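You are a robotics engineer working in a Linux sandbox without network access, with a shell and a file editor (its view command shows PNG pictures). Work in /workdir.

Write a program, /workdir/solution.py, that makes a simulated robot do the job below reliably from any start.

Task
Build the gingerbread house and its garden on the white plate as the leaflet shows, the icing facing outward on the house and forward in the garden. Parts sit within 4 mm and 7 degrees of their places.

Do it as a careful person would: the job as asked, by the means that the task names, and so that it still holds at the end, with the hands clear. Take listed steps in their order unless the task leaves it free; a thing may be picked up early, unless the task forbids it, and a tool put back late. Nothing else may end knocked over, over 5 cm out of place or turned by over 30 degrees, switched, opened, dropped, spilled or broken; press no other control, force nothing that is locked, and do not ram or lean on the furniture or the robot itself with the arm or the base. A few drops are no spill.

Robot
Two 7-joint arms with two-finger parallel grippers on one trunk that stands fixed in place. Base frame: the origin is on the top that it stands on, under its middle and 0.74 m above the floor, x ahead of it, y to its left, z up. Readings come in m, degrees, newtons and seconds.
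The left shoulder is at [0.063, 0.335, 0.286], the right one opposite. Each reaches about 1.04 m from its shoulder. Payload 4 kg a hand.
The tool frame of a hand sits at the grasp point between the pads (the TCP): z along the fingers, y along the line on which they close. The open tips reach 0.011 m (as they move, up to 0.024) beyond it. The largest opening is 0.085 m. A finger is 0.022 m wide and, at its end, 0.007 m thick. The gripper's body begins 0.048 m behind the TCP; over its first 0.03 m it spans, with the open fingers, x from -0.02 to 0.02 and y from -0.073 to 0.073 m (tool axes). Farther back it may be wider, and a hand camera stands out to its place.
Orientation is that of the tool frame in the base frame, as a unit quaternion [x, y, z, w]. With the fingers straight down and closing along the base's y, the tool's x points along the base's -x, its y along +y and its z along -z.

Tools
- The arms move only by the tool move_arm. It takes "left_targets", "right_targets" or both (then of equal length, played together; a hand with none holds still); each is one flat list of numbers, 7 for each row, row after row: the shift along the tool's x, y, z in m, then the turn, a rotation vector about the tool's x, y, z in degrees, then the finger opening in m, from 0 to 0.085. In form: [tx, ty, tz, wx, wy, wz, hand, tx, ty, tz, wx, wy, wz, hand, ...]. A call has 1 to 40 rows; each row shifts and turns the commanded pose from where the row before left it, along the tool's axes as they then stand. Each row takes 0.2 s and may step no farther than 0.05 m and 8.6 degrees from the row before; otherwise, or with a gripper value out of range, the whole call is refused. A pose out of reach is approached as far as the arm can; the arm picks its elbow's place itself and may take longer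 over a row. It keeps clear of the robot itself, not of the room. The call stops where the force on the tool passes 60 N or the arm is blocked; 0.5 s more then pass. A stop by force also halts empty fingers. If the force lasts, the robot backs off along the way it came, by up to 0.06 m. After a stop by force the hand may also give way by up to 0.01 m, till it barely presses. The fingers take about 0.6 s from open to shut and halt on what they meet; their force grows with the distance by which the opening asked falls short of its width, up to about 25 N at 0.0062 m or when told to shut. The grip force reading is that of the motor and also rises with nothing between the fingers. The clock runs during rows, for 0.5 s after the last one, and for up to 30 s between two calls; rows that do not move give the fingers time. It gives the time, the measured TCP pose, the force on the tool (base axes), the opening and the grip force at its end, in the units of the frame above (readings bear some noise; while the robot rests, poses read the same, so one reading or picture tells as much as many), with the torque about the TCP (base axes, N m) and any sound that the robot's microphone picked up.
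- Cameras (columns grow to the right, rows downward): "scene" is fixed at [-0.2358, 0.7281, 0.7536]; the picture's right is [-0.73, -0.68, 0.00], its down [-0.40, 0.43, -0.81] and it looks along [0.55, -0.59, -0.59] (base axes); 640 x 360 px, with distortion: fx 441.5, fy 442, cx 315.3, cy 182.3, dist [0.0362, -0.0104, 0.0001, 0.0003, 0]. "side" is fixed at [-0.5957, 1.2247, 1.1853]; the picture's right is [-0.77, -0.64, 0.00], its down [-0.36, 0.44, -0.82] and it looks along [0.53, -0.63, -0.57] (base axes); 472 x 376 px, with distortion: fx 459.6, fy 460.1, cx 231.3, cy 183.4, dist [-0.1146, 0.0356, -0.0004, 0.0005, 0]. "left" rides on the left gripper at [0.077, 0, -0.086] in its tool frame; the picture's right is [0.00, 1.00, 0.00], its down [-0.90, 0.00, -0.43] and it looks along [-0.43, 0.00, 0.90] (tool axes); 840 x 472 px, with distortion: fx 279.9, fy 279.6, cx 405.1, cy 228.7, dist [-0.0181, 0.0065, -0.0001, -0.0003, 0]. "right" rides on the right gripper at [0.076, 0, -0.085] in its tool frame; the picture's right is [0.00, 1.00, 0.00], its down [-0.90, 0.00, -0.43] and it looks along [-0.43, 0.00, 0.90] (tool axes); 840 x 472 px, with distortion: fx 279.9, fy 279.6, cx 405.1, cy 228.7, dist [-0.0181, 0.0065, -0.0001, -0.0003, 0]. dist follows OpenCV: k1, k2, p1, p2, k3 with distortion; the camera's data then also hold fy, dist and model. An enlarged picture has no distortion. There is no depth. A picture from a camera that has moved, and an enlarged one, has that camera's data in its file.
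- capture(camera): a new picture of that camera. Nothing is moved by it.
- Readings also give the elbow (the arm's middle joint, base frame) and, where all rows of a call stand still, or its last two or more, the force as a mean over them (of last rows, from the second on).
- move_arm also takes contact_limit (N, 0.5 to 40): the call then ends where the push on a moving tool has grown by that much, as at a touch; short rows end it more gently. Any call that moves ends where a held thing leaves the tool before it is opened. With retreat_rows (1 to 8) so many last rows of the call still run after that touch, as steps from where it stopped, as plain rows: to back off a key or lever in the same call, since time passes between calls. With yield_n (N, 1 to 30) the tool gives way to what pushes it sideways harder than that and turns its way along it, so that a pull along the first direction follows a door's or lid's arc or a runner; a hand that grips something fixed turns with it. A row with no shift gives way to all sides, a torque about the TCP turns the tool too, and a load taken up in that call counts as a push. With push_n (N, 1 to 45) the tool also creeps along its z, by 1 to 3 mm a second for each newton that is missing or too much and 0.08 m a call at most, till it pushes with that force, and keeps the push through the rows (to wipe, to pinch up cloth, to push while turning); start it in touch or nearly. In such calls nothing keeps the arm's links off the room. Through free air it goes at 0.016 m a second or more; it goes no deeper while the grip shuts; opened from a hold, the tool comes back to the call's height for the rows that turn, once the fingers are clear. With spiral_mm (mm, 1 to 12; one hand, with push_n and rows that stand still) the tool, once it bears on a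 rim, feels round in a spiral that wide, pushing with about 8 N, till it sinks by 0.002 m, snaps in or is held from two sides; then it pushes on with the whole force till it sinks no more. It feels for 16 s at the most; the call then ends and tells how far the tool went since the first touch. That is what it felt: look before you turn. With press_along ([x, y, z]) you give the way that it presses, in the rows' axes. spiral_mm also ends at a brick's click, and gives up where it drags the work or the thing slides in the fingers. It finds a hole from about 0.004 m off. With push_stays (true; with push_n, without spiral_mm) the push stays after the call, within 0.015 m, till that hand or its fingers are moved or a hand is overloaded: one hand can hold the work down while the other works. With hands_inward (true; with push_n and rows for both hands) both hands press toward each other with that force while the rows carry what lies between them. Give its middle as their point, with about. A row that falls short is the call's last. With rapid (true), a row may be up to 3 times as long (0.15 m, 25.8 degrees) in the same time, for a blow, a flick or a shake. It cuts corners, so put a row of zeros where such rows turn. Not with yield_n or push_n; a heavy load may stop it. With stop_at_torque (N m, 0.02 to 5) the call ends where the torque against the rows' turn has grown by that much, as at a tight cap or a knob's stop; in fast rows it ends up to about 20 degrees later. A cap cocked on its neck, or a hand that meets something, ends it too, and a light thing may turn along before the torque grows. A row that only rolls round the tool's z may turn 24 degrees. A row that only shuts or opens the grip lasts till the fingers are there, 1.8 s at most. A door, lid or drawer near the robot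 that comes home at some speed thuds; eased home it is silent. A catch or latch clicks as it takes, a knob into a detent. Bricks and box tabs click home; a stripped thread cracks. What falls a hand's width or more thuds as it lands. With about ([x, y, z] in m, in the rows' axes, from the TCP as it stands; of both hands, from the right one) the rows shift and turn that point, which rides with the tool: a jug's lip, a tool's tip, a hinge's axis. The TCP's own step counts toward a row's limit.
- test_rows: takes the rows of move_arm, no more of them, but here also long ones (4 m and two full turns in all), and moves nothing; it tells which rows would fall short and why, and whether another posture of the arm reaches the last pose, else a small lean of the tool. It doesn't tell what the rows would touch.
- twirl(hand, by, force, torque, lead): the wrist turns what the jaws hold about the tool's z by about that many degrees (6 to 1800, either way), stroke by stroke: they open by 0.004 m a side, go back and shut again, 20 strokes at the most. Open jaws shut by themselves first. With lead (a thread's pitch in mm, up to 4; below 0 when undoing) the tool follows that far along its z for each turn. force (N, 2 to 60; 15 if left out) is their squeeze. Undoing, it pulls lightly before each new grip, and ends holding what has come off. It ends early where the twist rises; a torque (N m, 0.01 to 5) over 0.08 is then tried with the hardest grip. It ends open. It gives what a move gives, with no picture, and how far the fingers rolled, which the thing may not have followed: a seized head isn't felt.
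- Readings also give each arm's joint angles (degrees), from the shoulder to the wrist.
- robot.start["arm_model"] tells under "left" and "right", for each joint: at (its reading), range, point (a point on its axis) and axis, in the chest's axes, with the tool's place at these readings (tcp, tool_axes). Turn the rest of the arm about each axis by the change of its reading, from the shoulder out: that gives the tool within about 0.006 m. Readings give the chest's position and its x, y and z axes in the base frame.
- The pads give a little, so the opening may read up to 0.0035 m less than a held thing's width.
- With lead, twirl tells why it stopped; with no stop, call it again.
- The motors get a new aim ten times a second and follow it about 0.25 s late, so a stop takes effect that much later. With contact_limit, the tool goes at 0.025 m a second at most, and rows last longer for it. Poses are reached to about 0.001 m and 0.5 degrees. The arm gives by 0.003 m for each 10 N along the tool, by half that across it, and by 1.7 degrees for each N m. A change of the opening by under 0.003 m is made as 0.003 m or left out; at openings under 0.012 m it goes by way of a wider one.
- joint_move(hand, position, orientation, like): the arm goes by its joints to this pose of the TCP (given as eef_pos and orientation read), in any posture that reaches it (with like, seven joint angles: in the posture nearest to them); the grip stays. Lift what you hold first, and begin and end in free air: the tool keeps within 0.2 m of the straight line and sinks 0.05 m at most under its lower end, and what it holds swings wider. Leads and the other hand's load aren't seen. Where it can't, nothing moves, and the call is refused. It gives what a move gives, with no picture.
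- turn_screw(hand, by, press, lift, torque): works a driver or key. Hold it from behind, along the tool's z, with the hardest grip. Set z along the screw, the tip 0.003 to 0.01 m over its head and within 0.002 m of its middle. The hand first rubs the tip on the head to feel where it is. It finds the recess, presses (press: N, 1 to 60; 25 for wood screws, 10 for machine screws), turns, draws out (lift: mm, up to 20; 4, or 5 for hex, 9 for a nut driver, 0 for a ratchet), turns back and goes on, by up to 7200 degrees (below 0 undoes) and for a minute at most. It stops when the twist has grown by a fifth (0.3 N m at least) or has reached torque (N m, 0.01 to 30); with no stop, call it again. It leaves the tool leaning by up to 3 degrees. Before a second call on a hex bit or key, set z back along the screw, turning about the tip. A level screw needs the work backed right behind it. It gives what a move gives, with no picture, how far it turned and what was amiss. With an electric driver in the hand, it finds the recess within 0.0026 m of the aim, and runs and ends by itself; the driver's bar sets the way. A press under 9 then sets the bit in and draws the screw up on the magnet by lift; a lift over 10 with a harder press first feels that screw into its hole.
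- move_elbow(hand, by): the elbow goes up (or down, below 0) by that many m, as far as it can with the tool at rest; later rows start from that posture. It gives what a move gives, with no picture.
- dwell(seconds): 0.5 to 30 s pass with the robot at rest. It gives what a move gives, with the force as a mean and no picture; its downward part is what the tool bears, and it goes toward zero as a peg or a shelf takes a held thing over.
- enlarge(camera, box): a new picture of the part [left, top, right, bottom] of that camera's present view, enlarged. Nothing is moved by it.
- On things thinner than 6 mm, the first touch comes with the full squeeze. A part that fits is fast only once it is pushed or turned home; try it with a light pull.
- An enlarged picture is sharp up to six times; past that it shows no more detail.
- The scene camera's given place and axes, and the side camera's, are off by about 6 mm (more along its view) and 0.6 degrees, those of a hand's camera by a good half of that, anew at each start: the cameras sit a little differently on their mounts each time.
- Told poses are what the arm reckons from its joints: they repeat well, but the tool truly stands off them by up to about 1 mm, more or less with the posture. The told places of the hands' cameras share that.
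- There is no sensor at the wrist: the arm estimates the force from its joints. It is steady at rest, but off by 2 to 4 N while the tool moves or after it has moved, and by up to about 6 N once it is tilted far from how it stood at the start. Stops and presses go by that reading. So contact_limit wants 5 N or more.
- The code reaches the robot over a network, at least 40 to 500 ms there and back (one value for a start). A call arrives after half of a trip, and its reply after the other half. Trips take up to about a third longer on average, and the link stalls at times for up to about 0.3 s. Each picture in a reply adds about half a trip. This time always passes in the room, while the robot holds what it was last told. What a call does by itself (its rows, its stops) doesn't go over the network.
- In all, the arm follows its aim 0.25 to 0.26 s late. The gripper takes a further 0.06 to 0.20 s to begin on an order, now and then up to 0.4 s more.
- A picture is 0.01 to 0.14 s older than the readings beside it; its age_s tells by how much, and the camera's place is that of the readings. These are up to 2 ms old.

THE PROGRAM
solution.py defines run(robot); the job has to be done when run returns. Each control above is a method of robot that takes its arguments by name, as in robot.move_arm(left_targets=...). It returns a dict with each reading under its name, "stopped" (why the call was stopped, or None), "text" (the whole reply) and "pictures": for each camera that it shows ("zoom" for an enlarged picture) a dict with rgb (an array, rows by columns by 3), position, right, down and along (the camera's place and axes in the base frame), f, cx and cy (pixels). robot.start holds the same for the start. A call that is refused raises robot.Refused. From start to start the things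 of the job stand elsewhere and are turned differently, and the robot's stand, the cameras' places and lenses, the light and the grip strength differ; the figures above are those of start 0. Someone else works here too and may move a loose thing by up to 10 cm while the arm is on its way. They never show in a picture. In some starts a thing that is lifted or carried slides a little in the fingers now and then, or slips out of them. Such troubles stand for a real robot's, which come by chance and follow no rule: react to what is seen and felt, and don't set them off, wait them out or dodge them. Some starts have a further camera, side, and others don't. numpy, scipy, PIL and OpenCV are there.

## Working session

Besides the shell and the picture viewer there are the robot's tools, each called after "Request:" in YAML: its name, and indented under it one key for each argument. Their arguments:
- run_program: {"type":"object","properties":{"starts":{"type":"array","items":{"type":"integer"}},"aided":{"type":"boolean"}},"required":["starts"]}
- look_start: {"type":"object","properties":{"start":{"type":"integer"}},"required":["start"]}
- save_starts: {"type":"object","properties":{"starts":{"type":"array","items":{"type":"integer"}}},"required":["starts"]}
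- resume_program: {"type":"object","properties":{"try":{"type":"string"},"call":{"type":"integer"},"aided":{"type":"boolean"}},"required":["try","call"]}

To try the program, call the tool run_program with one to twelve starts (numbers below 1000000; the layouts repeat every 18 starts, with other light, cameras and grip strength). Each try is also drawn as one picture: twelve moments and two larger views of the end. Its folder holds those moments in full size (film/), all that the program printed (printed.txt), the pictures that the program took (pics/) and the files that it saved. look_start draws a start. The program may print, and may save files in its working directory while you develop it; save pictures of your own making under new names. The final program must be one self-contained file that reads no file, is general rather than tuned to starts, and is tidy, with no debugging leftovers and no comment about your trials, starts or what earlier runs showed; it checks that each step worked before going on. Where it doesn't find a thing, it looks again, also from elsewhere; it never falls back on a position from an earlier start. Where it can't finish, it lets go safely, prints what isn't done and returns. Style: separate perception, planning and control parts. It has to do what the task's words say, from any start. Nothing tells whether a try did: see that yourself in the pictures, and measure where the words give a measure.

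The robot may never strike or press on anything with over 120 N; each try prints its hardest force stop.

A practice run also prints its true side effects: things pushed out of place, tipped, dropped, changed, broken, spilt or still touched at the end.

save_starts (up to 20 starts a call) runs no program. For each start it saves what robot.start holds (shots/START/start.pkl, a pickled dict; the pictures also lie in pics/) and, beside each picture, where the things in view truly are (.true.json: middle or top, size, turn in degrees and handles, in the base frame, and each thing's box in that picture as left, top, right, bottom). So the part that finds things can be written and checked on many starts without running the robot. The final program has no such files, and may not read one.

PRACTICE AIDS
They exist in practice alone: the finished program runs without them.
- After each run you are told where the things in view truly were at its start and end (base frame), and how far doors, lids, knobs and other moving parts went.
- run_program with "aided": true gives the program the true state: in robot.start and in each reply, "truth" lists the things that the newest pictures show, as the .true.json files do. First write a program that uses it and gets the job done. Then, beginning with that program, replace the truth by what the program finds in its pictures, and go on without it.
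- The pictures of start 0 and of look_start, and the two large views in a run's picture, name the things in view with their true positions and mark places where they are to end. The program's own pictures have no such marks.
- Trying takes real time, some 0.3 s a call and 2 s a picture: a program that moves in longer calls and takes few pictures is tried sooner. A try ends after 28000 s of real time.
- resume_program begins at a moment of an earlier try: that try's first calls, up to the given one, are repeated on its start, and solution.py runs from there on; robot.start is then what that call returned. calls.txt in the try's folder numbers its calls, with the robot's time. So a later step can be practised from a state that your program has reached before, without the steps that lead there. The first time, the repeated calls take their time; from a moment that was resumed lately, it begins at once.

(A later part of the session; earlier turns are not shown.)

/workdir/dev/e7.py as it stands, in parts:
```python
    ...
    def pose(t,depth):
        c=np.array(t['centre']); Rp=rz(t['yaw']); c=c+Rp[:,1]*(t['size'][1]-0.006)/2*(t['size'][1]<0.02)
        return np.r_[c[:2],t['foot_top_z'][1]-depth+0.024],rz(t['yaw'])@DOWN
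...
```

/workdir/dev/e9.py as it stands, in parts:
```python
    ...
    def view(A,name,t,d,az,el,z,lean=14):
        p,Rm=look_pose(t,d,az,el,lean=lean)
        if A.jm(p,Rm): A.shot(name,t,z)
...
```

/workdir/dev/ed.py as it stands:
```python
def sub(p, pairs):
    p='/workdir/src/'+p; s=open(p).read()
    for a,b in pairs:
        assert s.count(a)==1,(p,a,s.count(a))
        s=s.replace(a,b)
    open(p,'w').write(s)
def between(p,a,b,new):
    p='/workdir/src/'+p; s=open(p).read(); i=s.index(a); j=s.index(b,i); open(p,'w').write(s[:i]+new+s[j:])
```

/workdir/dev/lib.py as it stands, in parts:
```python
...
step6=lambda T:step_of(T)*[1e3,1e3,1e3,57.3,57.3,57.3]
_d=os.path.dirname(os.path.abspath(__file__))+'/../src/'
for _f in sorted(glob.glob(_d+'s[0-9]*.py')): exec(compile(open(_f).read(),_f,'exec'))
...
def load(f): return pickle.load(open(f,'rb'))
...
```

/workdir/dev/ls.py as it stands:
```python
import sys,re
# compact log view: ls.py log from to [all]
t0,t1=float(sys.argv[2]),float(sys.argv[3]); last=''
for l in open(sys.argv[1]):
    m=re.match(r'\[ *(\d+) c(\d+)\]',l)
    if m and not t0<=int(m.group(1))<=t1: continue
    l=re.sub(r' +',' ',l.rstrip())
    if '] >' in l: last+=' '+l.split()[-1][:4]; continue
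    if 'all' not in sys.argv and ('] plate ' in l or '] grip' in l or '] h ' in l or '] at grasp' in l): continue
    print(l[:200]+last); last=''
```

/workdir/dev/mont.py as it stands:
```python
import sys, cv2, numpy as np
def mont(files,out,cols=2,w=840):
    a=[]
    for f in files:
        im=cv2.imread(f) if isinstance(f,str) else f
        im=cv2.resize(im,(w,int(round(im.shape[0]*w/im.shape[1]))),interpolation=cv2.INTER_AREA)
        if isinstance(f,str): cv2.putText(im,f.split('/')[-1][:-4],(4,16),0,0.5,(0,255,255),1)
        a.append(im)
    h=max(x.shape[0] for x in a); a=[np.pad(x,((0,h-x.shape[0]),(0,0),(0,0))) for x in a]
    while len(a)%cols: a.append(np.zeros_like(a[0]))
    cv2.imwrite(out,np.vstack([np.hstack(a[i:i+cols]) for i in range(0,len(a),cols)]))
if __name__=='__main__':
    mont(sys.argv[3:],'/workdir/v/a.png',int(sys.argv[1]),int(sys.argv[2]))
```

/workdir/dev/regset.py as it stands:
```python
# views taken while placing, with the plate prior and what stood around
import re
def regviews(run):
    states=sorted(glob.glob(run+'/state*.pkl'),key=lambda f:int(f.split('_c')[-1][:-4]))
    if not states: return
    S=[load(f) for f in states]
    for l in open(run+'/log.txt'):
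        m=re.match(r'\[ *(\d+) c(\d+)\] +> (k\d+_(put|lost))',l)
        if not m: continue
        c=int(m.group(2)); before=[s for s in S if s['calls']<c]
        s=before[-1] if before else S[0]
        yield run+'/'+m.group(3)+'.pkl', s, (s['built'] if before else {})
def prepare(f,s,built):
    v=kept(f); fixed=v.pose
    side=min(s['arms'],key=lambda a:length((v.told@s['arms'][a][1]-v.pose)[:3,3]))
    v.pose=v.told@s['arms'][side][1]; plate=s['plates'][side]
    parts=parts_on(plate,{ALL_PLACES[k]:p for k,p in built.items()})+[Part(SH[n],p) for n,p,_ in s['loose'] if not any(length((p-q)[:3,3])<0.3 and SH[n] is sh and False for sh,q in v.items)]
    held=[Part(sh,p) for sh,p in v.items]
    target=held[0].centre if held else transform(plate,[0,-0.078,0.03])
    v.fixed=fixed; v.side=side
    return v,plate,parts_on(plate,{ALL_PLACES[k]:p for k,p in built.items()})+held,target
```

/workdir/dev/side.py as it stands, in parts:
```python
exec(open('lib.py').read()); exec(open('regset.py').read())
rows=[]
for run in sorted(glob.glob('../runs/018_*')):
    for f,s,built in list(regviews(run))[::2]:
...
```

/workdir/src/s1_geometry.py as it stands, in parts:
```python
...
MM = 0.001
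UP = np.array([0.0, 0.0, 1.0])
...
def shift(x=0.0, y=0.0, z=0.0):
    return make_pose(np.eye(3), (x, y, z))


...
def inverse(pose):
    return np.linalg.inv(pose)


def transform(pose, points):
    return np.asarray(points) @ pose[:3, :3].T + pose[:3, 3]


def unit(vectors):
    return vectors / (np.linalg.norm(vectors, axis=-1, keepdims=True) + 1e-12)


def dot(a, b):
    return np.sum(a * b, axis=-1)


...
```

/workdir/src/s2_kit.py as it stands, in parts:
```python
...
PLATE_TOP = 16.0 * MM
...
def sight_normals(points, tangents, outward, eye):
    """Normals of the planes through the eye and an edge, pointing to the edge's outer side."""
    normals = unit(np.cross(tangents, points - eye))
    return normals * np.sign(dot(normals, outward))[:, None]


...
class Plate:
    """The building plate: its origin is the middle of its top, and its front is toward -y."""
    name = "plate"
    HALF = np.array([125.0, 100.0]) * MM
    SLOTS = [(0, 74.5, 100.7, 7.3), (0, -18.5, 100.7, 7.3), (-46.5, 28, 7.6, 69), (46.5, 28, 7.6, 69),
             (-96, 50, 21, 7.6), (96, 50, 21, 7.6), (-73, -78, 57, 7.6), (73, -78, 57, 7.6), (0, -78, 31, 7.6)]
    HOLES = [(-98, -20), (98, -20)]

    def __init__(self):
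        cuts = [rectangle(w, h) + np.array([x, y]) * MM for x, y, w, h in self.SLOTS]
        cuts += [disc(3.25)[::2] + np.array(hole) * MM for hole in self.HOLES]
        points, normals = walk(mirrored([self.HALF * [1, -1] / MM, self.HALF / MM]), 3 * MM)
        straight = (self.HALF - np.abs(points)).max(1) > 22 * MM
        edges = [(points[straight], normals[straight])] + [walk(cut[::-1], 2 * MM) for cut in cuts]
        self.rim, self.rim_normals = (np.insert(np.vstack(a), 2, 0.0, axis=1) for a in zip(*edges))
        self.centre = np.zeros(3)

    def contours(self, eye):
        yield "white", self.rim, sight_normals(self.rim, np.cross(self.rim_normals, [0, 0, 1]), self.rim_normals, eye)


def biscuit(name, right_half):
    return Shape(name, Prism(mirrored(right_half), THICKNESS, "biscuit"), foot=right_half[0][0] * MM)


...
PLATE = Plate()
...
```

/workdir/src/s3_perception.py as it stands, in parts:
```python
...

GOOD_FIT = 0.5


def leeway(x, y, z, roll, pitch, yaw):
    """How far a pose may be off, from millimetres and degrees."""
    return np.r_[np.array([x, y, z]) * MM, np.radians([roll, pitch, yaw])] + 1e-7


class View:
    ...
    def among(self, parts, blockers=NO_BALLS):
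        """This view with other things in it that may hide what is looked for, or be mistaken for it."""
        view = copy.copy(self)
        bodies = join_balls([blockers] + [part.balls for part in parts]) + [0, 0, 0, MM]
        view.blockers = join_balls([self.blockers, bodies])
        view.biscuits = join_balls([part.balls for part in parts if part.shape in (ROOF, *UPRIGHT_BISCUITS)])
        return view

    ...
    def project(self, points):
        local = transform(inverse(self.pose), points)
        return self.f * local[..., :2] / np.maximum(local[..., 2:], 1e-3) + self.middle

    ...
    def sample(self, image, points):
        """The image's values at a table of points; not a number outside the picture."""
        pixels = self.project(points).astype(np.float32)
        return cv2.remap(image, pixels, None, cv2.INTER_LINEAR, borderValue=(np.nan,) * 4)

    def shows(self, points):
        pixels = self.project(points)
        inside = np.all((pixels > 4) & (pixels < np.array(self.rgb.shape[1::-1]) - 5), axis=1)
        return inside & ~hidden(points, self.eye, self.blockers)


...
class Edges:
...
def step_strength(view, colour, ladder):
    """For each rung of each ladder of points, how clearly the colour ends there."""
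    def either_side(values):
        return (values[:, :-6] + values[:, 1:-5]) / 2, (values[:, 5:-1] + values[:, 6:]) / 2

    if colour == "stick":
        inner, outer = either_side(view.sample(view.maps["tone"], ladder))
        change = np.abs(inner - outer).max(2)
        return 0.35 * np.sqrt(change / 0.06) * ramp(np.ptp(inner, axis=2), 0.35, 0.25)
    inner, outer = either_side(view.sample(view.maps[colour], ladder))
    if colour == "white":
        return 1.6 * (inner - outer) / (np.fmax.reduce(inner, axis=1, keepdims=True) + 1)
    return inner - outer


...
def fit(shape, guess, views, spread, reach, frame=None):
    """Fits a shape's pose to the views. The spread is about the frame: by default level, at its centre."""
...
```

```bash
cd /workdir/dev; cp -r ../src ../src_018; python3 - <<'EOF'
from ed import *
sub('s2_kit.py',[('''    HALF = np.array([125.0, 100.0]) * MM
''','''    HALF, WHITE_SIDE = np.array([125.0, 100.0]) * MM, 11.1 * MM
'''),
('''        self.centre = np.zeros(3)

    def contours(self, eye):
        yield "white", self.rim, sight_normals(self.rim, np.cross(self.rim_normals, [0, 0, 1]), self.rim_normals, eye)
''','''        self.outer, self.centre = np.arange(len(self.rim)) < straight.sum(), np.zeros(3)

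    def contours(self, eye):
        """The edges of the white top; where a white side is seen, its clearer edge against the brown base instead."""
        facing = self.outer * dot(unit(eye - self.rim), self.rim_normals)
        for colour, depth, chosen in (("white", 0.0, facing < 0.02), ("side", self.WHITE_SIDE, facing > 0.12)):
            points, outward = self.rim[chosen] - depth * UP, self.rim_normals[chosen]
            yield colour, points, sight_normals(points, np.cross(outward, UP), outward, eye)
''')])
sub('s3_perception.py',[('''    inner, outer = either_side(view.sample(view.maps[colour], ladder))
    if colour == "white":''','''    if colour == "side":
        inner, outer = either_side(view.sample(view.maps["tone"], ladder))
        return (inner - outer) @ [-1.5, 1.5, 0.5]
    inner, outer = either_side(view.sample(view.maps[colour], ladder))
    if colour == "white":''')])
EOF
cat > regtest.py <<'EOF'
import os,sys
os.environ['OMP_NUM_THREADS']=os.environ['OPENBLAS_NUM_THREADS']='1'
src=open('lib.py').read()
if len(sys.argv)>2: src=src.replace("/../src/","/../%s/"%sys.argv[2])
exec(src); exec(open('regset.py').read()); cv2.setNumThreads(1)
out={}
for run in sorted(glob.glob('../runs/018_*')):
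    for f,s,built in regviews(run):
        v,plate,parts,target=prepare(f,s,built); v=v.among(parts)
        found=fit(PLATE, plate, [v], leeway(1.5, 1.5, 1, 0.15, 0.15, 0.4), 3*MM, shift(*target[:2], PLATE_TOP))
        near=shift(*target[:2],PLATE_TOP)
        d=transform(found.pose@inverse(plate),near[:3,3])-near[:3,3]
        out[f]=(v.side,v.eye,found.quality,found.in_sight,d/MM,unit(target-v.eye))
pickle.dump(out,open(sys.argv[1],'wb'))
EOF
(python3 regtest.py /tmp/reg_old.pkl src_018 & python3 regtest.py /tmp/reg_new.pkl; wait) 2>&1 | tail; cat > regcmp.py <<'EOF'
import pickle,sys,numpy as np
np.set_printoptions(suppress=True,precision=2,linewidth=200)
for name in sys.argv[1:]:
    o=pickle.load(open(name,'rb')); fs=[f for f in o if o[f][3]>=30]
    q=np.array([o[f][2] for f in fs]); d=np.array([o[f][4] for f in fs]); ray=np.array([o[f][5] for f in fs])
    lat=np.linalg.norm(d-ray*(d*ray).sum(1)[:,None],axis=1)
    print(name,len(fs),'q pct',np.percentile(q,[0,.5,1,2,5,10,25,50]),'lat pct',np.percentile(lat,[50,90,99,100]))
    last={}; jumps=[]
    for f,l,r in zip(fs,d,ray):
        k=(f.split('/')[2],o[f][0])
        if k in last and np.linalg.norm(last[k][0]-o[f][1])<0.008:
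            e=l-last[k][1]; jumps.append((np.linalg.norm(e-r*(e@r)),f[8:-4]))
        last[k]=(o[f][1],l)
    print('  jumps',np.percentile([j[0] for j in jumps],[50,90,95,99,100]),[(round(float(a),1),b) for a,b in sorted(jumps)[-6:]])
    print('  low q',[(round(q[i],2),o[fs[i]][3],fs[i][8:-4]) for i in np.argsort(q)[:10]])
    print('  far',[(round(float(lat[i]),1),fs[i][8:-4]) for i in np.argsort(-lat)[:8]])
EOF
python3 regcmp.py /tmp/reg_old.pkl /tmp/reg_new.pkl | sed 's/np.float64//g'
```

```text
/tmp/reg_old.pkl 1721 q pct [0.51 0.6  0.67 0.75 0.88 0.94 0.98 0.99] lat pct [0.57 1.17 1.93 5.36]
  jumps [0.08 0.29 0.39 0.6  2.98] [(1.0, '018_start64/k191_put'), (1.1, '018_start52/k121_lost'), (1.1, '018_start52/k184_put'), (1.2, '018_start52/k129_put'), (1.4, '018_start52/k131_put'), (3.0, '018_start48/k187_put')]
  low q [((0.51), 170, '018_start52/k121_lost'), ((0.53), 163, '018_start51/k208_lost'), ((0.54), 163, '018_start51/k228_lost'), ((0.55), 167, '018_start51/k222_lost'), ((0.55), 165, '018_start51/k214_lost'), ((0.55), 134, '018_start52/k129_put'), ((0.56), 133, '018_start52/k133_put'), ((0.6), 85, '018_start60/k203_put'), ((0.6), 85, '018_start60/k199_put'), ((0.6), 173, '018_start51/k232_lost')]
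  far [(5.4, '018_start59/k139_put'), (5.3, '018_start59/k137_put'), (4.8, '018_start59/k135_put'), (2.9, '018_start48/k187_put'), (2.9, '018_start52/k184_put'), (2.9, '018_start48/k191_put'), (2.8, '018_start48/k195_put'), (2.8, '018_start52/k179_put')]
/tmp/reg_new.pkl 1704 q pct [0.59 0.74 0.79 0.84 0.91 0.95 0.98 0.99] lat pct [0.58 1.15 1.83 4.98]
  jumps [0.08 0.28 0.34 0.53 0.94] [(0.5, '018_start65/k100_put'), (0.5, '018_start61/k153_put'), (0.5, '018_start61/k090_put'), (0.6, '018_start65/k172_put'), (0.7, '018_start53/k201_put'), (0.9, '018_start61/k158_put')]
  low q [((0.59), 117, '018_start49/k112_put'), ((0.61), 88, '018_start49/k114_put'), ((0.67), 150, '018_start49/k110_put'), ((0.7), 176, '018_start48/k069_put'), ((0.71), 175, '018_start60/k168_put'), ((0.72), 177, '018_start48/k071_put'), ((0.73), 195, '018_start60/k166_put'), ((0.73), 195, '018_start49/k108_put'), ((0.74), 170, '018_start60/k170_put'), ((0.74), 58, '018_start48/k122_put')]
  far [(5.0, '018_start59/k139_put'), (5.0, '018_start59/k137_put'), (4.8, '018_start59/k135_put'), (2.3, '018_start61/k195_put'), (2.3, '018_start61/k197_put'), (2.3, '018_start61/k199_put'), (2.2, '018_start61/k201_put'), (2.2, '018_start49/k114_put')]
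```

```bash
cd /workdir/dev; cat > regshow.py <<'EOF'
exec(open('lib.py').read()); exec(open('regset.py').read())
ims=[]
for name in sys.argv[1:]:
    run='../runs/'+name.split('/')[0]
    for f,s,built in regviews(run):
        if name in f:
            v,plate,parts,target=prepare(f,s,built); v=v.among(parts)
            found=fit(PLATE, plate, [v], leeway(1.5, 1.5, 1, 0.15, 0.15, 0.4), 3*MM, shift(*target[:2], PLATE_TOP))
            print(name,v.side,found.quality,found.in_sight,step6(inverse(plate)@found.pose))
            im=v.rgb.astype(np.uint8)[...,::-1].copy(); e=found.traces[0]
            for c,p,n in PLATE.contours(transform(inverse(found.pose),v.eye)):
                p=transform(found.pose,p)
                if len(p):
                  for u in v.project(p[v.shows(p)]): cv2.circle(im,tuple(int(x) for x in np.round(u)),2,(255,0,255),-1)
            for u in v.project(e.points+e.offsets[:,None]*e.normals): cv2.circle(im,tuple(int(x) for x in np.round(u)),2,(0,255,0),-1)
            ims.append(im)
mont(ims,'/workdir/v/a.png',2,800)
EOF
python3 regshow.py 018_start59/k139 018_start61/k195 018_start49/k112 018_start49/k114 018_start48/k069 018_start60/k168
```

```text
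018_start59/k139 left 0.9069767441860465 86 [ 3.55  3.14 -2.84  0.09 -0.1  -0.32]
018_start61/k195 right 1.0 105 [-1.14  1.95 -0.76 -0.01  0.03  0.  ]
018_start49/k112 right 0.5897435897435898 117 [-0.12 -0.14 -0.16  0.01 -0.01 -0.  ]
018_start49/k114 right 0.6136363636363636 88 [-2.53 -0.33 -0.28  0.01 -0.02 -0.01]
018_start48/k069 left 0.7045454545454546 176 [-0.31  0.22 -0.54  0.    0.02  0.04]
018_start60/k168 right 0.7142857142857143 175 [ 0.03 -0.45 -0.11 -0.04  0.01 -0.01]
```

View /workdir/v/a.png

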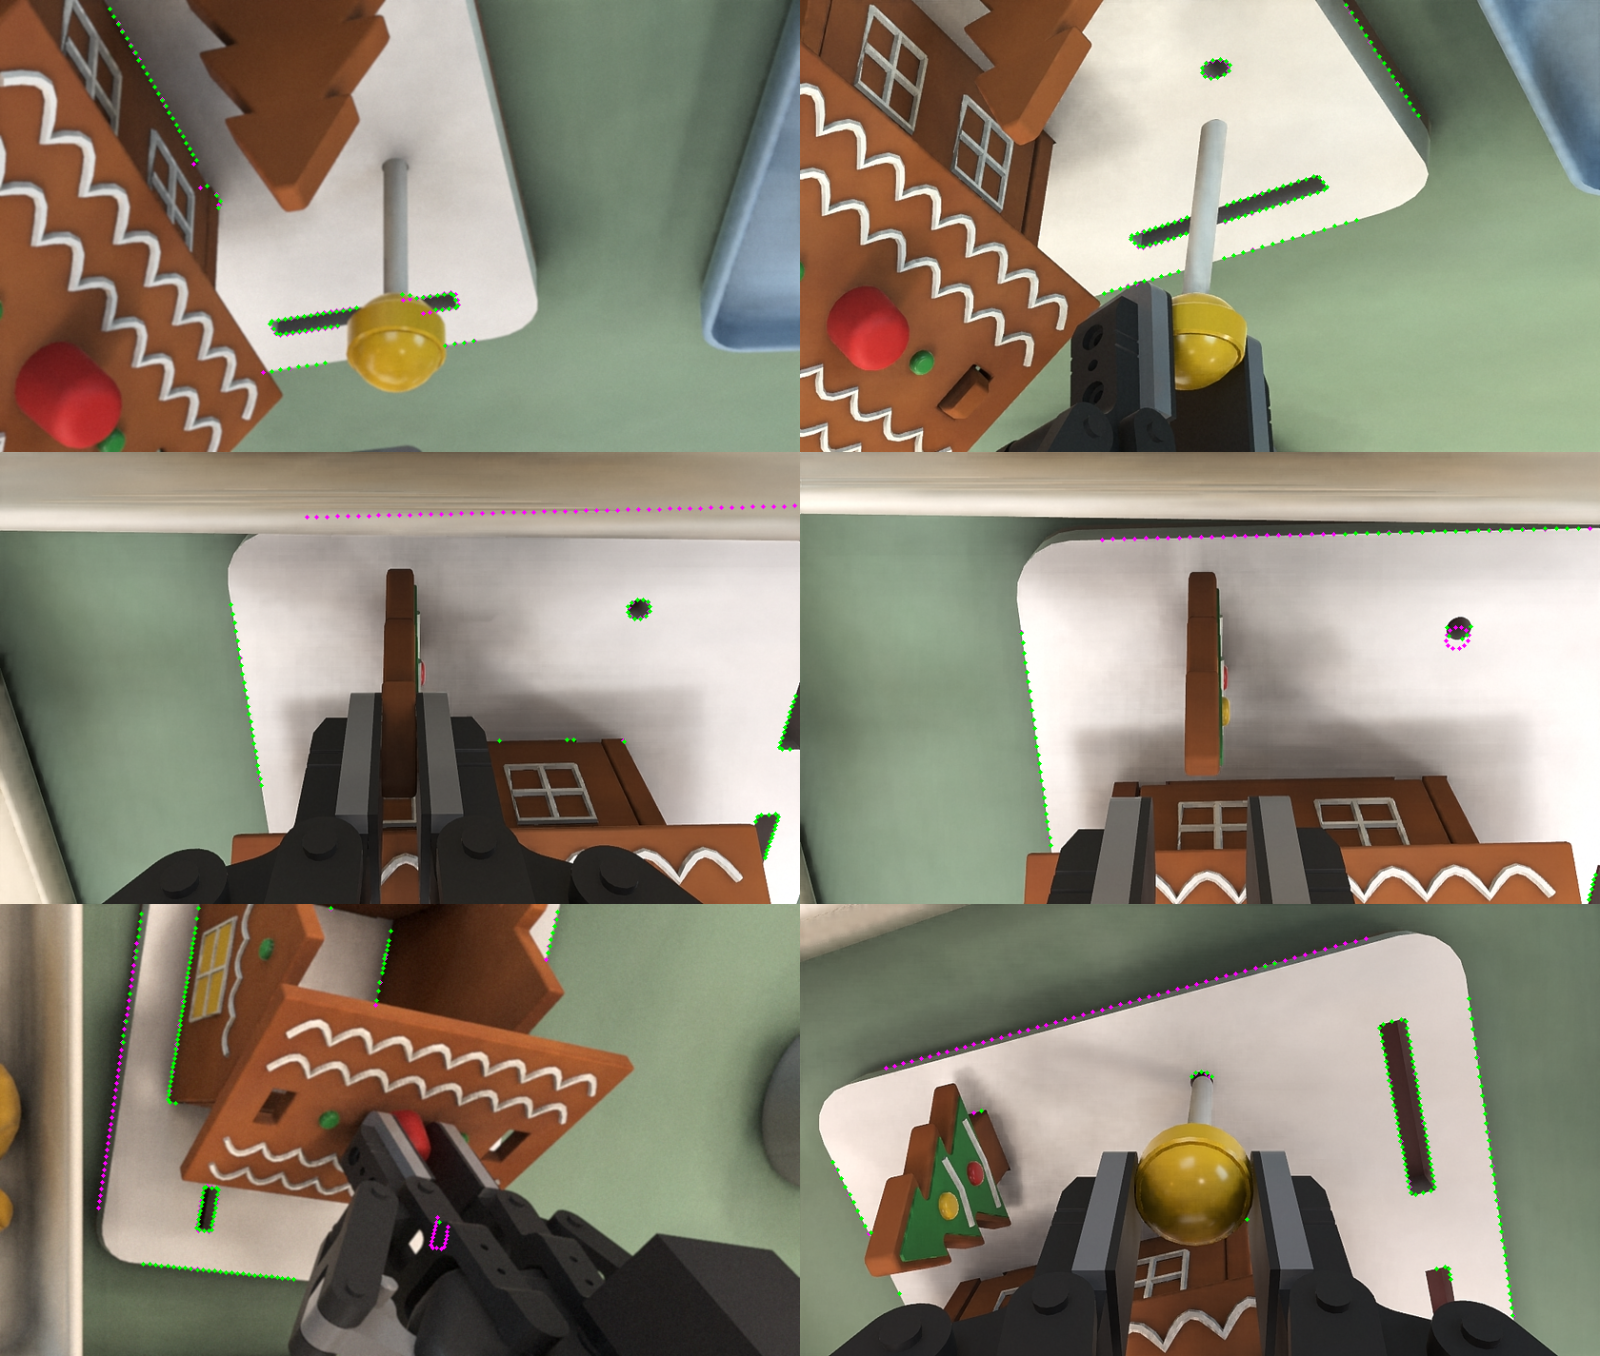

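```bash
cd /workdir/dev; python3 - <<'EOF'
from ed import *
between('s2_kit.py','        """The edges of the white top; where','\n\ndef biscuit','''        """The edges of the white top. Where a white side is seen, its upper and its lower edge take turns."""
        facing, odd = self.outer * dot(unit(eye - self.rim), self.rim_normals), np.arange(len(self.rim)) % 2 > 0
        for colour, depth, chosen in (("white", 0.0, facing < 0.02), ("top to side", 0.0, (facing > 0.12) & odd),
                                      ("side to base", self.WHITE_SIDE, (facing > 0.12) & ~odd)):
            points, outward = self.rim[chosen] - depth * UP, self.rim_normals[chosen]
            yield colour, points, sight_normals(points, np.cross(outward, UP), outward, eye)
''')
sub('s3_perception.py',[('''    if colour == "side":
        inner, outer = either_side(view.sample(view.maps["tone"], ladder))
        return (inner - outer) @ [-1.5, 1.5, 0.5]
''','''    if colour in TONE_STEPS:
        inner, outer = either_side(view.sample(view.maps["tone"], ladder))
        return (inner - outer) @ TONE_STEPS[colour]
'''),('GOOD_FIT = 0.5\n','GOOD_FIT = 0.5\nTONE_STEPS = {"top to side": (3.0, -3.0, 1.2), "side to base": (-2.5, 2.5, 0.0)}\n')])
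EOF
python3 regtest.py /tmp/reg_new.pkl; python3 regcmp.py /tmp/reg_new.pkl | sed 's/np.float64//g'; grep -B12 -A12 "k135_put" ../runs/018_start59/log.txt | grep -v " > k" | cut -c1-170
```

```text
/tmp/reg_new.pkl 1707 q pct [0.59 0.77 0.78 0.84 0.88 0.94 0.98 0.99] lat pct [0.57 1.15 1.82 4.98]
  jumps [0.08 0.28 0.34 0.53 0.94] [(0.5, '018_start65/k100_put'), (0.5, '018_start61/k153_put'), (0.5, '018_start61/k090_put'), (0.6, '018_start65/k172_put'), (0.7, '018_start53/k201_put'), (0.9, '018_start61/k158_put')]
  low q [((0.59), 116, '018_start49/k112_put'), ((0.71), 148, '018_start49/k110_put'), ((0.73), 82, '018_start59/k126_put'), ((0.74), 163, '018_start51/k208_lost'), ((0.75), 92, '018_start61/k176_put'), ((0.75), 182, '018_start48/k071_put'), ((0.76), 164, '018_start51/k228_lost'), ((0.76), 78, '018_start52/k096_put'), ((0.77), 166, '018_start51/k214_lost'), ((0.77), 167, '018_start51/k222_lost')]
  far [(5.0, '018_start59/k139_put'), (5.0, '018_start59/k137_put'), (4.8, '018_start59/k135_put'), (2.3, '018_start61/k195_put'), (2.3, '018_start61/k197_put'), (2.2, '018_start61/k199_put'), (2.2, '018_start61/k201_put'), (2.0, '018_start61/k198_put')]
[ 814 c500]    plate q 0.00 n 0 [-0.  0.  0.  0. -0. -0.]
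[ 814 c500]    part q 0.86 [(87, 107), (91, 99)] [ 0.16 -0.92  0.99  0.53 -1.34  0.23] from seat [ -0.08   0.72 151.74   0.33  -1.33   0.49]
[ 820 c503]    plate q 0.91 n 204 [ 0.97  0.69  0.14 -0.06 -0.04 -0.02]
[ 820 c504]    plate q 1.00 n 107 [-0.48 -0.24  1.04 -0.07  0.08 -0.02]
[ 820 c504]    part q 0.88 [(90, 107), (77, 83)] [ 0.16  0.61 -0.57 -0.3   0.22  0.25] from seat [-0.75  0.14 27.08 -0.12  0.08  0.21]
[ 822 c507]    plate q 0.88 n 191 [ 1.16  0.55  0.   -0.08 -0.04 -0.05]
[ 822 c508]    plate q 0.89 n 122 [1.49 3.14 4.1  0.21 0.1  0.23]
[ 822 c508]    part q 0.82 [(90, 108), (68, 84)] [ 0.47  0.78 -2.07 -0.24  0.08  0.12] from seat [-0.04  0.74 12.72 -0.37  0.14  0.36]
[ 824 c509]     h 12.5 lag 0.2 push -0.5 [ 0.65  0.75  0.23  0.29 -0.15 -0.13] F [0.8 1.3 0.4] g 23.6/1.7
[ 826 c510]     h 9.9 lag -0.1 push -0.3 [ 0.34  0.22 -0.07  0.26 -0.04 -0.13] F [0.5 0.4 0.6] g 23.6/1.9
[ 826 c511]     h 7.9 lag -0.7 push 0.2 [-0.41 -0.38 -0.67  0.    0.48 -0.13] F [0.2 0.2 1.1] g 23.6/1.6
[ 826 c512]    plate q 0.87 n 180 [ 1.08  0.66 -0.05 -0.08 -0.03 -0.04]
[ 826 c513]    plate q 0.89 n 115 [1.6  3.84 4.52 0.2  0.15 0.14]
[ 826 c513]    part q 0.86 [(81, 92), (57, 68)] [ 0.92  1.07  0.4   1.21 -0.69  0.3 ] from seat [ 0.38  0.68  7.7   1.21 -0.2   0.16]
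[ 826 c513]   enter rise -0.3 far 0.8
[ 828 c514]     h 4.5 lag -0.5 push -0.6 [-0.68  0.16 -0.49  0.03  0.38 -0.14] F [0.9 0.3 0.5] g 23.6/1.6
[ 830 c515]     h 0.6 lag -0.7 push -0.4 [ 0.31  0.1  -0.7   0.04 -0.09 -0.14] F [ 0.2 -0.3  0.7] g 23.6/1.1
```

```bash
cd /workdir/dev; sed -i "s/^    v.pose=v.told@s\['arms'\]\[side\]\[1\]/    side=os.environ.get('SIDE',side); v.pose=v.told@s['arms'][side][1]/" regset.py; SIDE=right python3 regshow.py 018_start59/k133 018_start59/k135 018_start59/k137 018_start59/k139; python3 regshow.py 018_start64/k189 018_start64/k191;  SIDE=left python3 regshow.py 018_start64/k189 018_start64/k191; python3 ls.py ../runs/018_start61/log.txt 250 420 | cut -c1-170 | head -70
```

```text
018_start59/k133 right 1.0 82 [-0.68 -0.48  0.93 -0.06  0.04  0.07]
018_start59/k135 right 1.0 68 [-0.68 -0.4   1.   -0.09  0.04  0.12]
018_start59/k137 right 0.9814814814814815 54 [-0.52 -0.48  0.89 -0.04  0.07 -0.04]
018_start59/k139 right 1.0 44 [-0.54 -0.51  0.9  -0.03  0.06 -0.05]
018_start64/k189 right 1.0 36 [ 0.63 -0.72 -0.21  0.02  0.    0.05]
018_start64/k191 right 0.9545454545454546 22 [ 0.67 -0.64 -0.25  0.01  0.    0.07]
018_start64/k189 left 0.35714285714285715 70 [-3.23  0.07 -0.86 -0.    0.02  0.04]
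018_start64/k191 left 0.6 70 [-2.03 -4.98 -2.76  0.01 -0.01  0.12]
[ 253 c123] part q 0.96 [(123, 123), (132, 144)] [-0.38 -0.69 -0.88 -0.13 -0.11 0.09] from seat [-8.81 -0.36 27.22 0.08 -0. 0.16] k032 k033
[ 256 c127] part q 1.00 [(122, 122), (120, 120)] [ 0.68 0.57 0.26 0.26 -0.12 0.03] from seat [ 0.03 -0.01 14.08 0.39 -0.08 -0.26] k034 k035
[ 259 c132] part q 0.99 [(121, 122), (78, 79)] [-0.54 -0.08 -0.74 -0.04 0.02 0.01] from seat [-0.39 -0.03 7.92 0.07 0.23 -0.25] k036 k037
[ 259 c132] enter rise -0.4 far 0.9
[ 265 c138] part q 1.00 [(126, 127), (80, 80)] [-0.41 -0.07 0.26 -0.17 -0.03 -0.01] from seat [-0.47 -0.27 0.09 -0.17 -0.01 -0.02] k038 k039
[ 274 c141] STATE 2
[ 274 c141] == side wall by right cost 6.0
[ 292 c145] pick look q 0.94 n 109 [ 0.9 -1.02 0. -0.05 0. -0.13] k040
[ 293 c147] pick look q 0.99 n 146 [-0.04 -0.05 -0. 0.08 -0. -0.1 ] k041
[ 312 c158] lifted gap 6.9 force 1.9
[ 331 c162] watcher True [0.05 0.2 0.16]
[ 331 c164] part q 0.86 [(126, 143), (126, 149)] [-0.12 -0.29 0.28 0.04 -0.04 -0.11] from seat [ 6.74 -1.77 153.2 -0.12 0.05 -0.13] k042 k043
[ 336 c168] part q 0.95 [(116, 126), (98, 99)] [ 0.09 -0.03 -1.27 0.24 -0.16 -0.04] from seat [ 8.88 1.1 26.66 0.08 -0.13 -0.09] k044 k045
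[ 339 c172] part q 0.90 [(105, 124), (83, 84)] [ 0.08 0.15 -0.13 0.15 0.18 -0.01] from seat [ 0.11 0.3 14.44 0.24 -0.06 -0.1 ] k046 k047
[ 343 c177] part q 0.90 [(70, 84), (63, 64)] [ 0.37 -0.52 0.26 -0.06 -0.12 -0.06] from seat [ 0.54 0.21 8.57 -0.17 -0.35 -0.12] k048 k049
[ 343 c177] enter rise 0.3 far 0.9
[ 348 c183] part q 0.99 [(75, 75), (82, 83)] [ 0.07 0.46 0.61 0.18 0.1 -0.15] from seat [ 0.28 0.08 0.13 0.19 0.03 -0.17] k050 k051
[ 355 c186] STATE 3
[ 355 c186] == door gable by left cost 0.3
[ 371 c192] pick look q 0.94 n 202 [-0.05 0.14 0. -0.06 0. 0.14] k052
[ 372 c194] pick look q 0.95 n 202 [ 0.05 -0.21 0.01 -0.12 0.01 -0.01] k053
[ 392 c205] lifted gap 6.9 force 2.5
[ 402 c210] watcher True [ 0.19 -0.11 0.24]
[ 402 c212] part q 0.88 [(163, 198), (182, 193)] [-0.46 -0.09 -1.2 -0.26 -0.12 0.26] from seat [ 0.48 -7.07 152.33 -0.33 0.01 0.48] k054 k055
[ 407 c216] part q 0.90 [(182, 195), (160, 184)] [ 0.12 -0.58 -0.58 -0.29 -0.02 0.23] from seat [ 0.98 -6.47 27.12 -0.3 -0.18 0.23] k056 k057
[ 410 c220] part q 0.89 [(147, 164), (134, 153)] [-0.07 0.41 -0.07 -0.01 -0.07 -0.09] from seat [-0.03 -0.46 13.77 0.07 0.07 0.01] k058 k059
[ 413 c225] part q 0.87 [(88, 101), (97, 111)] [ 0.93 -0.57 0.99 -0.16 -0.12 0.12] from seat [ 0.4 0.67 10.78 -0.19 -0.14 -0.07] k060 k061
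[ 413 c225] enter rise 2.9 far 3.1
[ 415 c228] part q 0.94 [(141, 157), (150, 153)] [ 0.37 0.06 -0.25 -0.09 -0.28 0. ] from seat [ 0.46 -0.31 14.45 -0.18 -0.28 -0.06] k062 k063
[ 418 c233] part q 0.86 [(86, 102), (98, 111)] [-0.42 -0.13 0.44 0.18 0.03 0.03] from seat [ 0.76 0.3 10.65 0.33 -0.13 -0.04] k064 k065
[ 418 c233] enter rise 2.8 far 2.9
```

```bash
cd /workdir/dev; python3 ls.py ../runs/018_start61/log.txt 405 540 all | grep -v "plate q" | cut -c1-165 | head -90; cd ..; python3 dev/mont.py 2 800 runs/018_start61/k06[0-3]_put.jpg
```

```text
[ 407 c216] part q 0.90 [(182, 195), (160, 184)] [ 0.12 -0.58 -0.58 -0.29 -0.02 0.23] from seat [ 0.98 -6.47 27.12 -0.3 -0.18 0.23] k056 k057
[ 410 c220] part q 0.89 [(147, 164), (134, 153)] [-0.07 0.41 -0.07 -0.01 -0.07 -0.09] from seat [-0.03 -0.46 13.77 0.07 0.07 0.01] k058 k059
[ 412 c221] h 12.5 lag -0.0 push 1.0 [-0.04 -0.36 -0.03 0.07 0.07 0.01] F [-0.4 -0.4 1.5] g 6.9/2.4
[ 412 c222] h 9.9 lag 0.2 push 2.8 [-0.17 0.94 0.18 0.07 0.07 0.01] F [-1.1 -0.8 3.3] g 7.2/2.5
[ 413 c223] h 7.9 lag 1.9 push 5.1 [-0.2 0.77 1.87 -0.01 -0.01 0.01] F [-1.1 0.3 5.6] g 7.2/2.9
[ 413 c225] part q 0.87 [(88, 101), (97, 111)] [ 0.93 -0.57 0.99 -0.16 -0.12 0.12] from seat [ 0.4 0.67 10.78 -0.19 -0.14 -0.07] k060 k061
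[ 413 c225] enter rise 2.9 far 3.1
[ 415 c228] part q 0.94 [(141, 157), (150, 153)] [ 0.37 0.06 -0.25 -0.09 -0.28 0. ] from seat [ 0.46 -0.31 14.45 -0.18 -0.28 -0.06] k062 k063
[ 416 c229] h 12.5 lag 0.3 push -0.7 [-0.19 0.93 0.26 0.22 0.13 -0.06] F [-0.8 -0.3 -0.7] g 7.2/2.4
[ 417 c230] h 9.9 lag 0.9 push 2.4 [ 0.27 0.87 0.86 0.14 0.05 -0.06] F [-0.6 -0.6 2.4] g 7.2/2.7
[ 418 c231] h 7.9 lag 2.4 push 5.0 [ 0.62 0.27 2.36 0.14 -0.11 -0.06] F [-0.5 -0.9 5. ] g 6.9/2.3
[ 418 c233] part q 0.86 [(86, 102), (98, 111)] [-0.42 -0.13 0.44 0.18 0.03 0.03] from seat [ 0.76 0.3 10.65 0.33 -0.13 -0.04] k064 k065
[ 418 c233] enter rise 2.8 far 2.9
[ 426 c237] watcher True [-0. -0.29 0.15]
[ 426 c238] part q 0.88 [(151, 164), (146, 153), (74, 106)] [ 0.99 0.54 0.63 0.05 -0.18 -0.08] from seat [ 0.54 -0.35 14.55 0.06 -0.45 -0.12] k066 k067 k068
[ 428 c239] h 12.5 lag 0.2 push 0.3 [-0.36 -0.35 0.25 0.06 0.03 -0.11] F [ 0.1 -0.1 0.6] g 6.9/2.4
[ 429 c240] h 9.9 lag 0.2 push 1.6 [-0.07 -0.04 0.15 0.06 0.03 -0.11] F [-1.3 -1.3 1.9] g 7.2/2.1
[ 430 c241] h 7.9 lag -0.7 push 1.8 [-0.27 -0.14 -0.75 0.06 0.03 -0.11] F [ 0.5 -0.3 2.1] g 7.2/2.0
[ 430 c243] part q 0.90 [(147, 150), (81, 103)] [-3.62 -0.29 0.16 0. 2.04 0.07] from seat [-3.5 -0.22 7.29 0.05 2.06 -0.06] k069 k070
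[ 430 c243] enter rise -0.6 far 4.5
[ 432 c246] part q 0.87 [(155, 166), (75, 97)] [ 1.93 -0.47 -0.48 -0.21 -0.95 -0.33] from seat [ 1.88 -0.01 13.47 -0.29 -1.15 -0.22] k071 k072
[ 433 c247] h 12.5 lag -0.6 push 3.4 [-0.3 -0.25 -0.56 0.03 -0.02 0.27] F [ 1.5 -1.6 1.8] g 6.9/2.0
[ 434 c248] h 9.9 lag 0.7 push 4.3 [ 0.3 -0.03 0.74 0.03 -0.02 0.27] F [ 0.6 -0.4 2.7] g 6.9/2.5
[ 435 c249] h 7.9 lag 1.9 push 7.3 [ 0.82 0.28 1.94 0.03 -0.18 0.44] F [0.4 0.3 5.7] g 7.2/2.6
[ 435 c251] part q 0.84 [(92, 103), (96, 120)] [ 0.23 -0.18 0.4 -0.09 -0.3 0.05] from seat [ 1.22 -0.27 10.33 -0.07 -0.49 0.46] k073 k074
[ 435 c251] enter rise 2.3 far 3.0
[ 437 c254] part q 0.84 [(139, 159), (80, 103)] [ 1.26 0.36 0.31 0.08 -0.91 0.13] from seat [ 2.19 0.07 14. 0. -1.22 0.43] k075 k076
[ 439 c255] h 12.5 lag 0.3 push -0.3 [ 0.33 0.55 0.29 -0.25 -0.16 0.12] F [-0.5 -0.7 -0.7] g 6.9/2.6
[ 440 c256] h 9.9 lag -0.0 push 1.7 [ 0.05 -0.05 -0. -0.01 0.08 0.12] F [0.5 0. 1.3] g 6.9/2.2
[ 441 c257] h 7.9 lag -0.4 push 2.0 [ 0.04 0.05 -0.4 -0.01 0.08 0.12] F [-0.8 0.6 1.6] g 6.9/2.1
[ 441 c259] part q 0.90 [(144, 149), (85, 106)] [-3.54 0.19 0.12 0.16 2.08 -0.19] from seat [-3.41 0.19 7.7 0.16 2.15 -0.07] k077 k078
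[ 441 c259] enter rise -0.3 far 4.0
[ 448 c264] watcher True [0.21 0.06 0.25]
[ 448 c265] part q 0.85 [(139, 165), (76, 97), (122, 133)] [ 1.87 0.38 -0.49 0.07 -1.33 0.37] from seat [ 2.02 0.82 14.26 0.06 -1.3 0.28] k079 k080 k081
[ 450 c266] h 12.5 lag 0.1 push 2.4 [-0.36 0.36 0.15 -0.03 0.08 -0.04] F [0.3 0.8 1.5] g 6.9/2.6
[ 450 c267] h 9.9 lag 0.7 push 2.8 [-0.46 0.16 0.75 -0.03 0.08 -0.04] F [-0.2 -0.6 1.9] g 6.9/2.2
[ 451 c268] h 7.9 lag 1.7 push 5.5 [ 0.25 -0.32 1.75 -0.03 0.08 -0.04] F [-0.7 0.3 4.6] g 7.2/2.6
[ 451 c270] part q 0.88 [(147, 164), (74, 87)] [ 2.02 0.45 0.67 0.23 -0.96 -0.85] from seat [ 1.71 0.33 10.27 0.2 -0.84 -0.87] k082 k083
[ 451 c270] enter rise 2.4 far 3.9
[ 453 c273] part q 0.96 [(118, 124), (128, 133)] [ 1.24 -0.51 1.21 -0.19 -0.95 0.44] from seat [ 1.57 -0.35 15.35 0.01 -1.18 0.13] k084 k085
[ 454 c274] h 12.5 lag -0.3 push 1.7 [ 0.2 -0.2 -0.34 -0.17 -0.21 0.14] F [-0.8 -0.2 1.7] g 6.9/2.1
[ 456 c275] h 9.9 lag 0.1 push 2.5 [ 0.91 -0.58 0.06 -0.17 -0.21 0.14] F [-0.7 0.3 2.5] g 6.9/2.1
[ 456 c276] h 7.9 lag 0.2 push 4.0 [ 0.8 -0.58 0.16 -0.17 -0.21 0.14] F [-1. 0.5 4. ] g 6.9/2.0
[ 456 c278] part q 0.91 [(118, 128), (77, 87)] [ 5.41 0.3 -0.1 0.22 -3.39 -0.21] from seat [ 6.2 -0.24 8.22 0.06 -3.6 -0.05] k086 k087
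[ 456 c278] enter rise -0.0 far 6.8
[ 458 c281] part q 0.95 [(111, 118), (127, 132)] [ 0.67 -0.33 0.15 -0.16 -0.63 0.3 ] from seat [ 0.67 -0.41 14.21 0.02 -0.5 0.24] k088 k089
[ 460 c282] h 12.5 lag -0.7 push 0.5 [-0.44 -0.43 -0.64 -0.01 0.31 -0.16] F [ 0.6 -0.7 1.7] g 6.9/2.4
[ 461 c283] h 9.9 lag 0.3 push 1.8 [-0.59 -0.4 0.35 -0.09 0.24 -0.24] F [-0.7 -1.3 3. ] g 7.2/2.7
[ 462 c284] h 7.9 lag 1.4 push 3.6 [-0.28 -0.29 1.45 -0.09 0.23 -0.16] F [-0.1 -1.6 4.8] g 7.2/2.8
[ 462 c286] part q 0.92 [(94, 105), (106, 112)] [-3.47 0.02 -0.14 -0.09 1.94 -0.46] from seat [-3.01 -0.27 9.3 -0.16 2.16 -0.63] k090 k091
[ 462 c286] enter rise 1.3 far 4.8
[ 464 c289] part q 0.87 [(140, 161), (136, 156)] [-0.33 -0.73 0.45 -0.43 0.5 0.31] from seat [-1.65 -0.44 14.7 -0.25 0.91 0.23] k092 k093
[ 465 c290] h 12.5 lag -0.1 push 0.5 [ 0.08 0.34 -0.05 0.08 -0.05 0.21] F [-0.3 0.4 -0.3] g 6.9/2.1
[ 466 c291] h 9.9 lag 0.8 push 4.1 [-0.13 0.64 0.85 0.09 -0.06 0.37] F [-0.7 0.7 3.3] g 6.9/2.5
[ 467 c292] h 7.9 lag 0.5 push 5.4 [-0.32 0.34 0.55 0.09 -0.06 0.37] F [-0.7 0.5 4.6] g 6.9/2.6
[ 467 c294] part q 0.91 [(113, 123), (79, 87)] [ 4.36 0.26 0.45 0.1 -2.54 -0.16] from seat [ 3.69 0.51 8.9 0.2 -2.63 0.22] k094 k095
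[ 467 c294] enter rise 1.0 far 5.1
[ 467 c294] TROUBLE the door gable does not go into its place
[ 491 c306] plate [262.26 -49.09 16. ] -91.12 0.9965337954939342 k096
[ 508 c311] watcher True [ 0.21 -0.21 0.15]
[ 508 c313] part q 0.87 [(139, 152), (159, 191)] [-2.21 1.34 -0.58 0.54 -0.28 -0.03] from seat [ -1.2 -6.56 153.24 0.85 -0.3 0.25] k097 k098
[ 513 c317] part q 0.93 [(139, 152), (145, 155)] [ 1.85 -0.62 1.24 -0.05 0.01 0.36] from seat [ 1.51 -6.5 28.37 -0.2 0.01 0.62] k099 k100
[ 516 c321] part q 0.91 [(108, 119), (106, 116)] [-0.57 0.05 -0.75 0. -0.06 -0.02] from seat [-0.13 -0.37 14.08 -0.1 -0.13 -0. ] k101 k102
[ 517 c322] h 12.5 lag 0.1 push 0.5 [ 0.45 0.55 0.08 -0.1 -0.13 -0. ] F [-0.2 0.2 1.7] g 6.9/2.2
[ 518 c323] h 9.9 lag 0.7 push 2.1 [ 0.07 -0.25 0.68 -0.09 -0.13 0.16] F [ 0.6 -0.1 3.3] g 6.9/2.6
[ 519 c324] h 7.9 lag 0.5 push 3.0 [ 0.07 -0.15 0.48 -0.09 -0.13 0.16] F [0. 0. 4.2] g 6.9/2.5
[ 519 c326] part q 0.92 [(111, 115), (88, 101)] [ 5.42 -0.29 0.96 -0.14 -2.99 -0.07] from seat [ 5.13 -0.27 9.24 -0.25 -3.14 0.13] k103 k104
[ 519 c326] enter rise 1.4 far 6.7
[ 521 c329] part q 0.92 [(113, 115), (98, 114)] [ 0.44 -0.52 -0.07 -0.24 -0.28 0.06] from seat [ 1.22 -0.25 14.5 -0.13 -0.38 0.08] k105 k106
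[ 522 c330] h 12.5 lag 0.0 push 0.5 [ 1.17 0.66 0.03 0.28 -0.13 0.13] F [ 0.1 -0.3 1.1] g 6.9/2.7
[ 523 c331] h 9.9 lag 0.1 push 0.4 [ 0.05 0.18 0.14 0.08 0.04 -0.34] F [-0.8 0. 1. ] g 7.2/2.7
[ 524 c332] h 7.9 lag -0.1 push 0.5 [ 0.41 0.05 -0.07 0.16 -0.04 -0.35] F [-0.4 0.3 1.1] g 7.2/2.5
[ 524 c334] part q 0.85 [(86, 102), (87, 102)] [-0.97 -0.24 0.17 -0.14 0.31 0.4 ] from seat [-0.3 -0.13 8.01 0.04 0.27 0.05] k107 k108
[ 524 c334] enter rise 0.1 far 0.7
[ 526 c335] h 4.5 lag -0.2 push 1.3 [-0.33 -0.71 -0.12 -0.23 0.36 -0.31] F [-0.1 0. 2.4] g 7.2/2.4
[ 527 c336] h 0.6 lag 0.3 push 1.1 [ 0.02 -0.54 0.38 -0.15 0.28 -0.32] F [0.9 0.1 2.2] g 7.2/2.7
[ 530 c340] part q 0.92 [(79, 87), (106, 115)] [-0.01 -0.01 0.56 -0.09 0.14 -0.17] from seat [-0.64 -0.22 0.16 -0.1 0.13 -0.18] k109 k110
```

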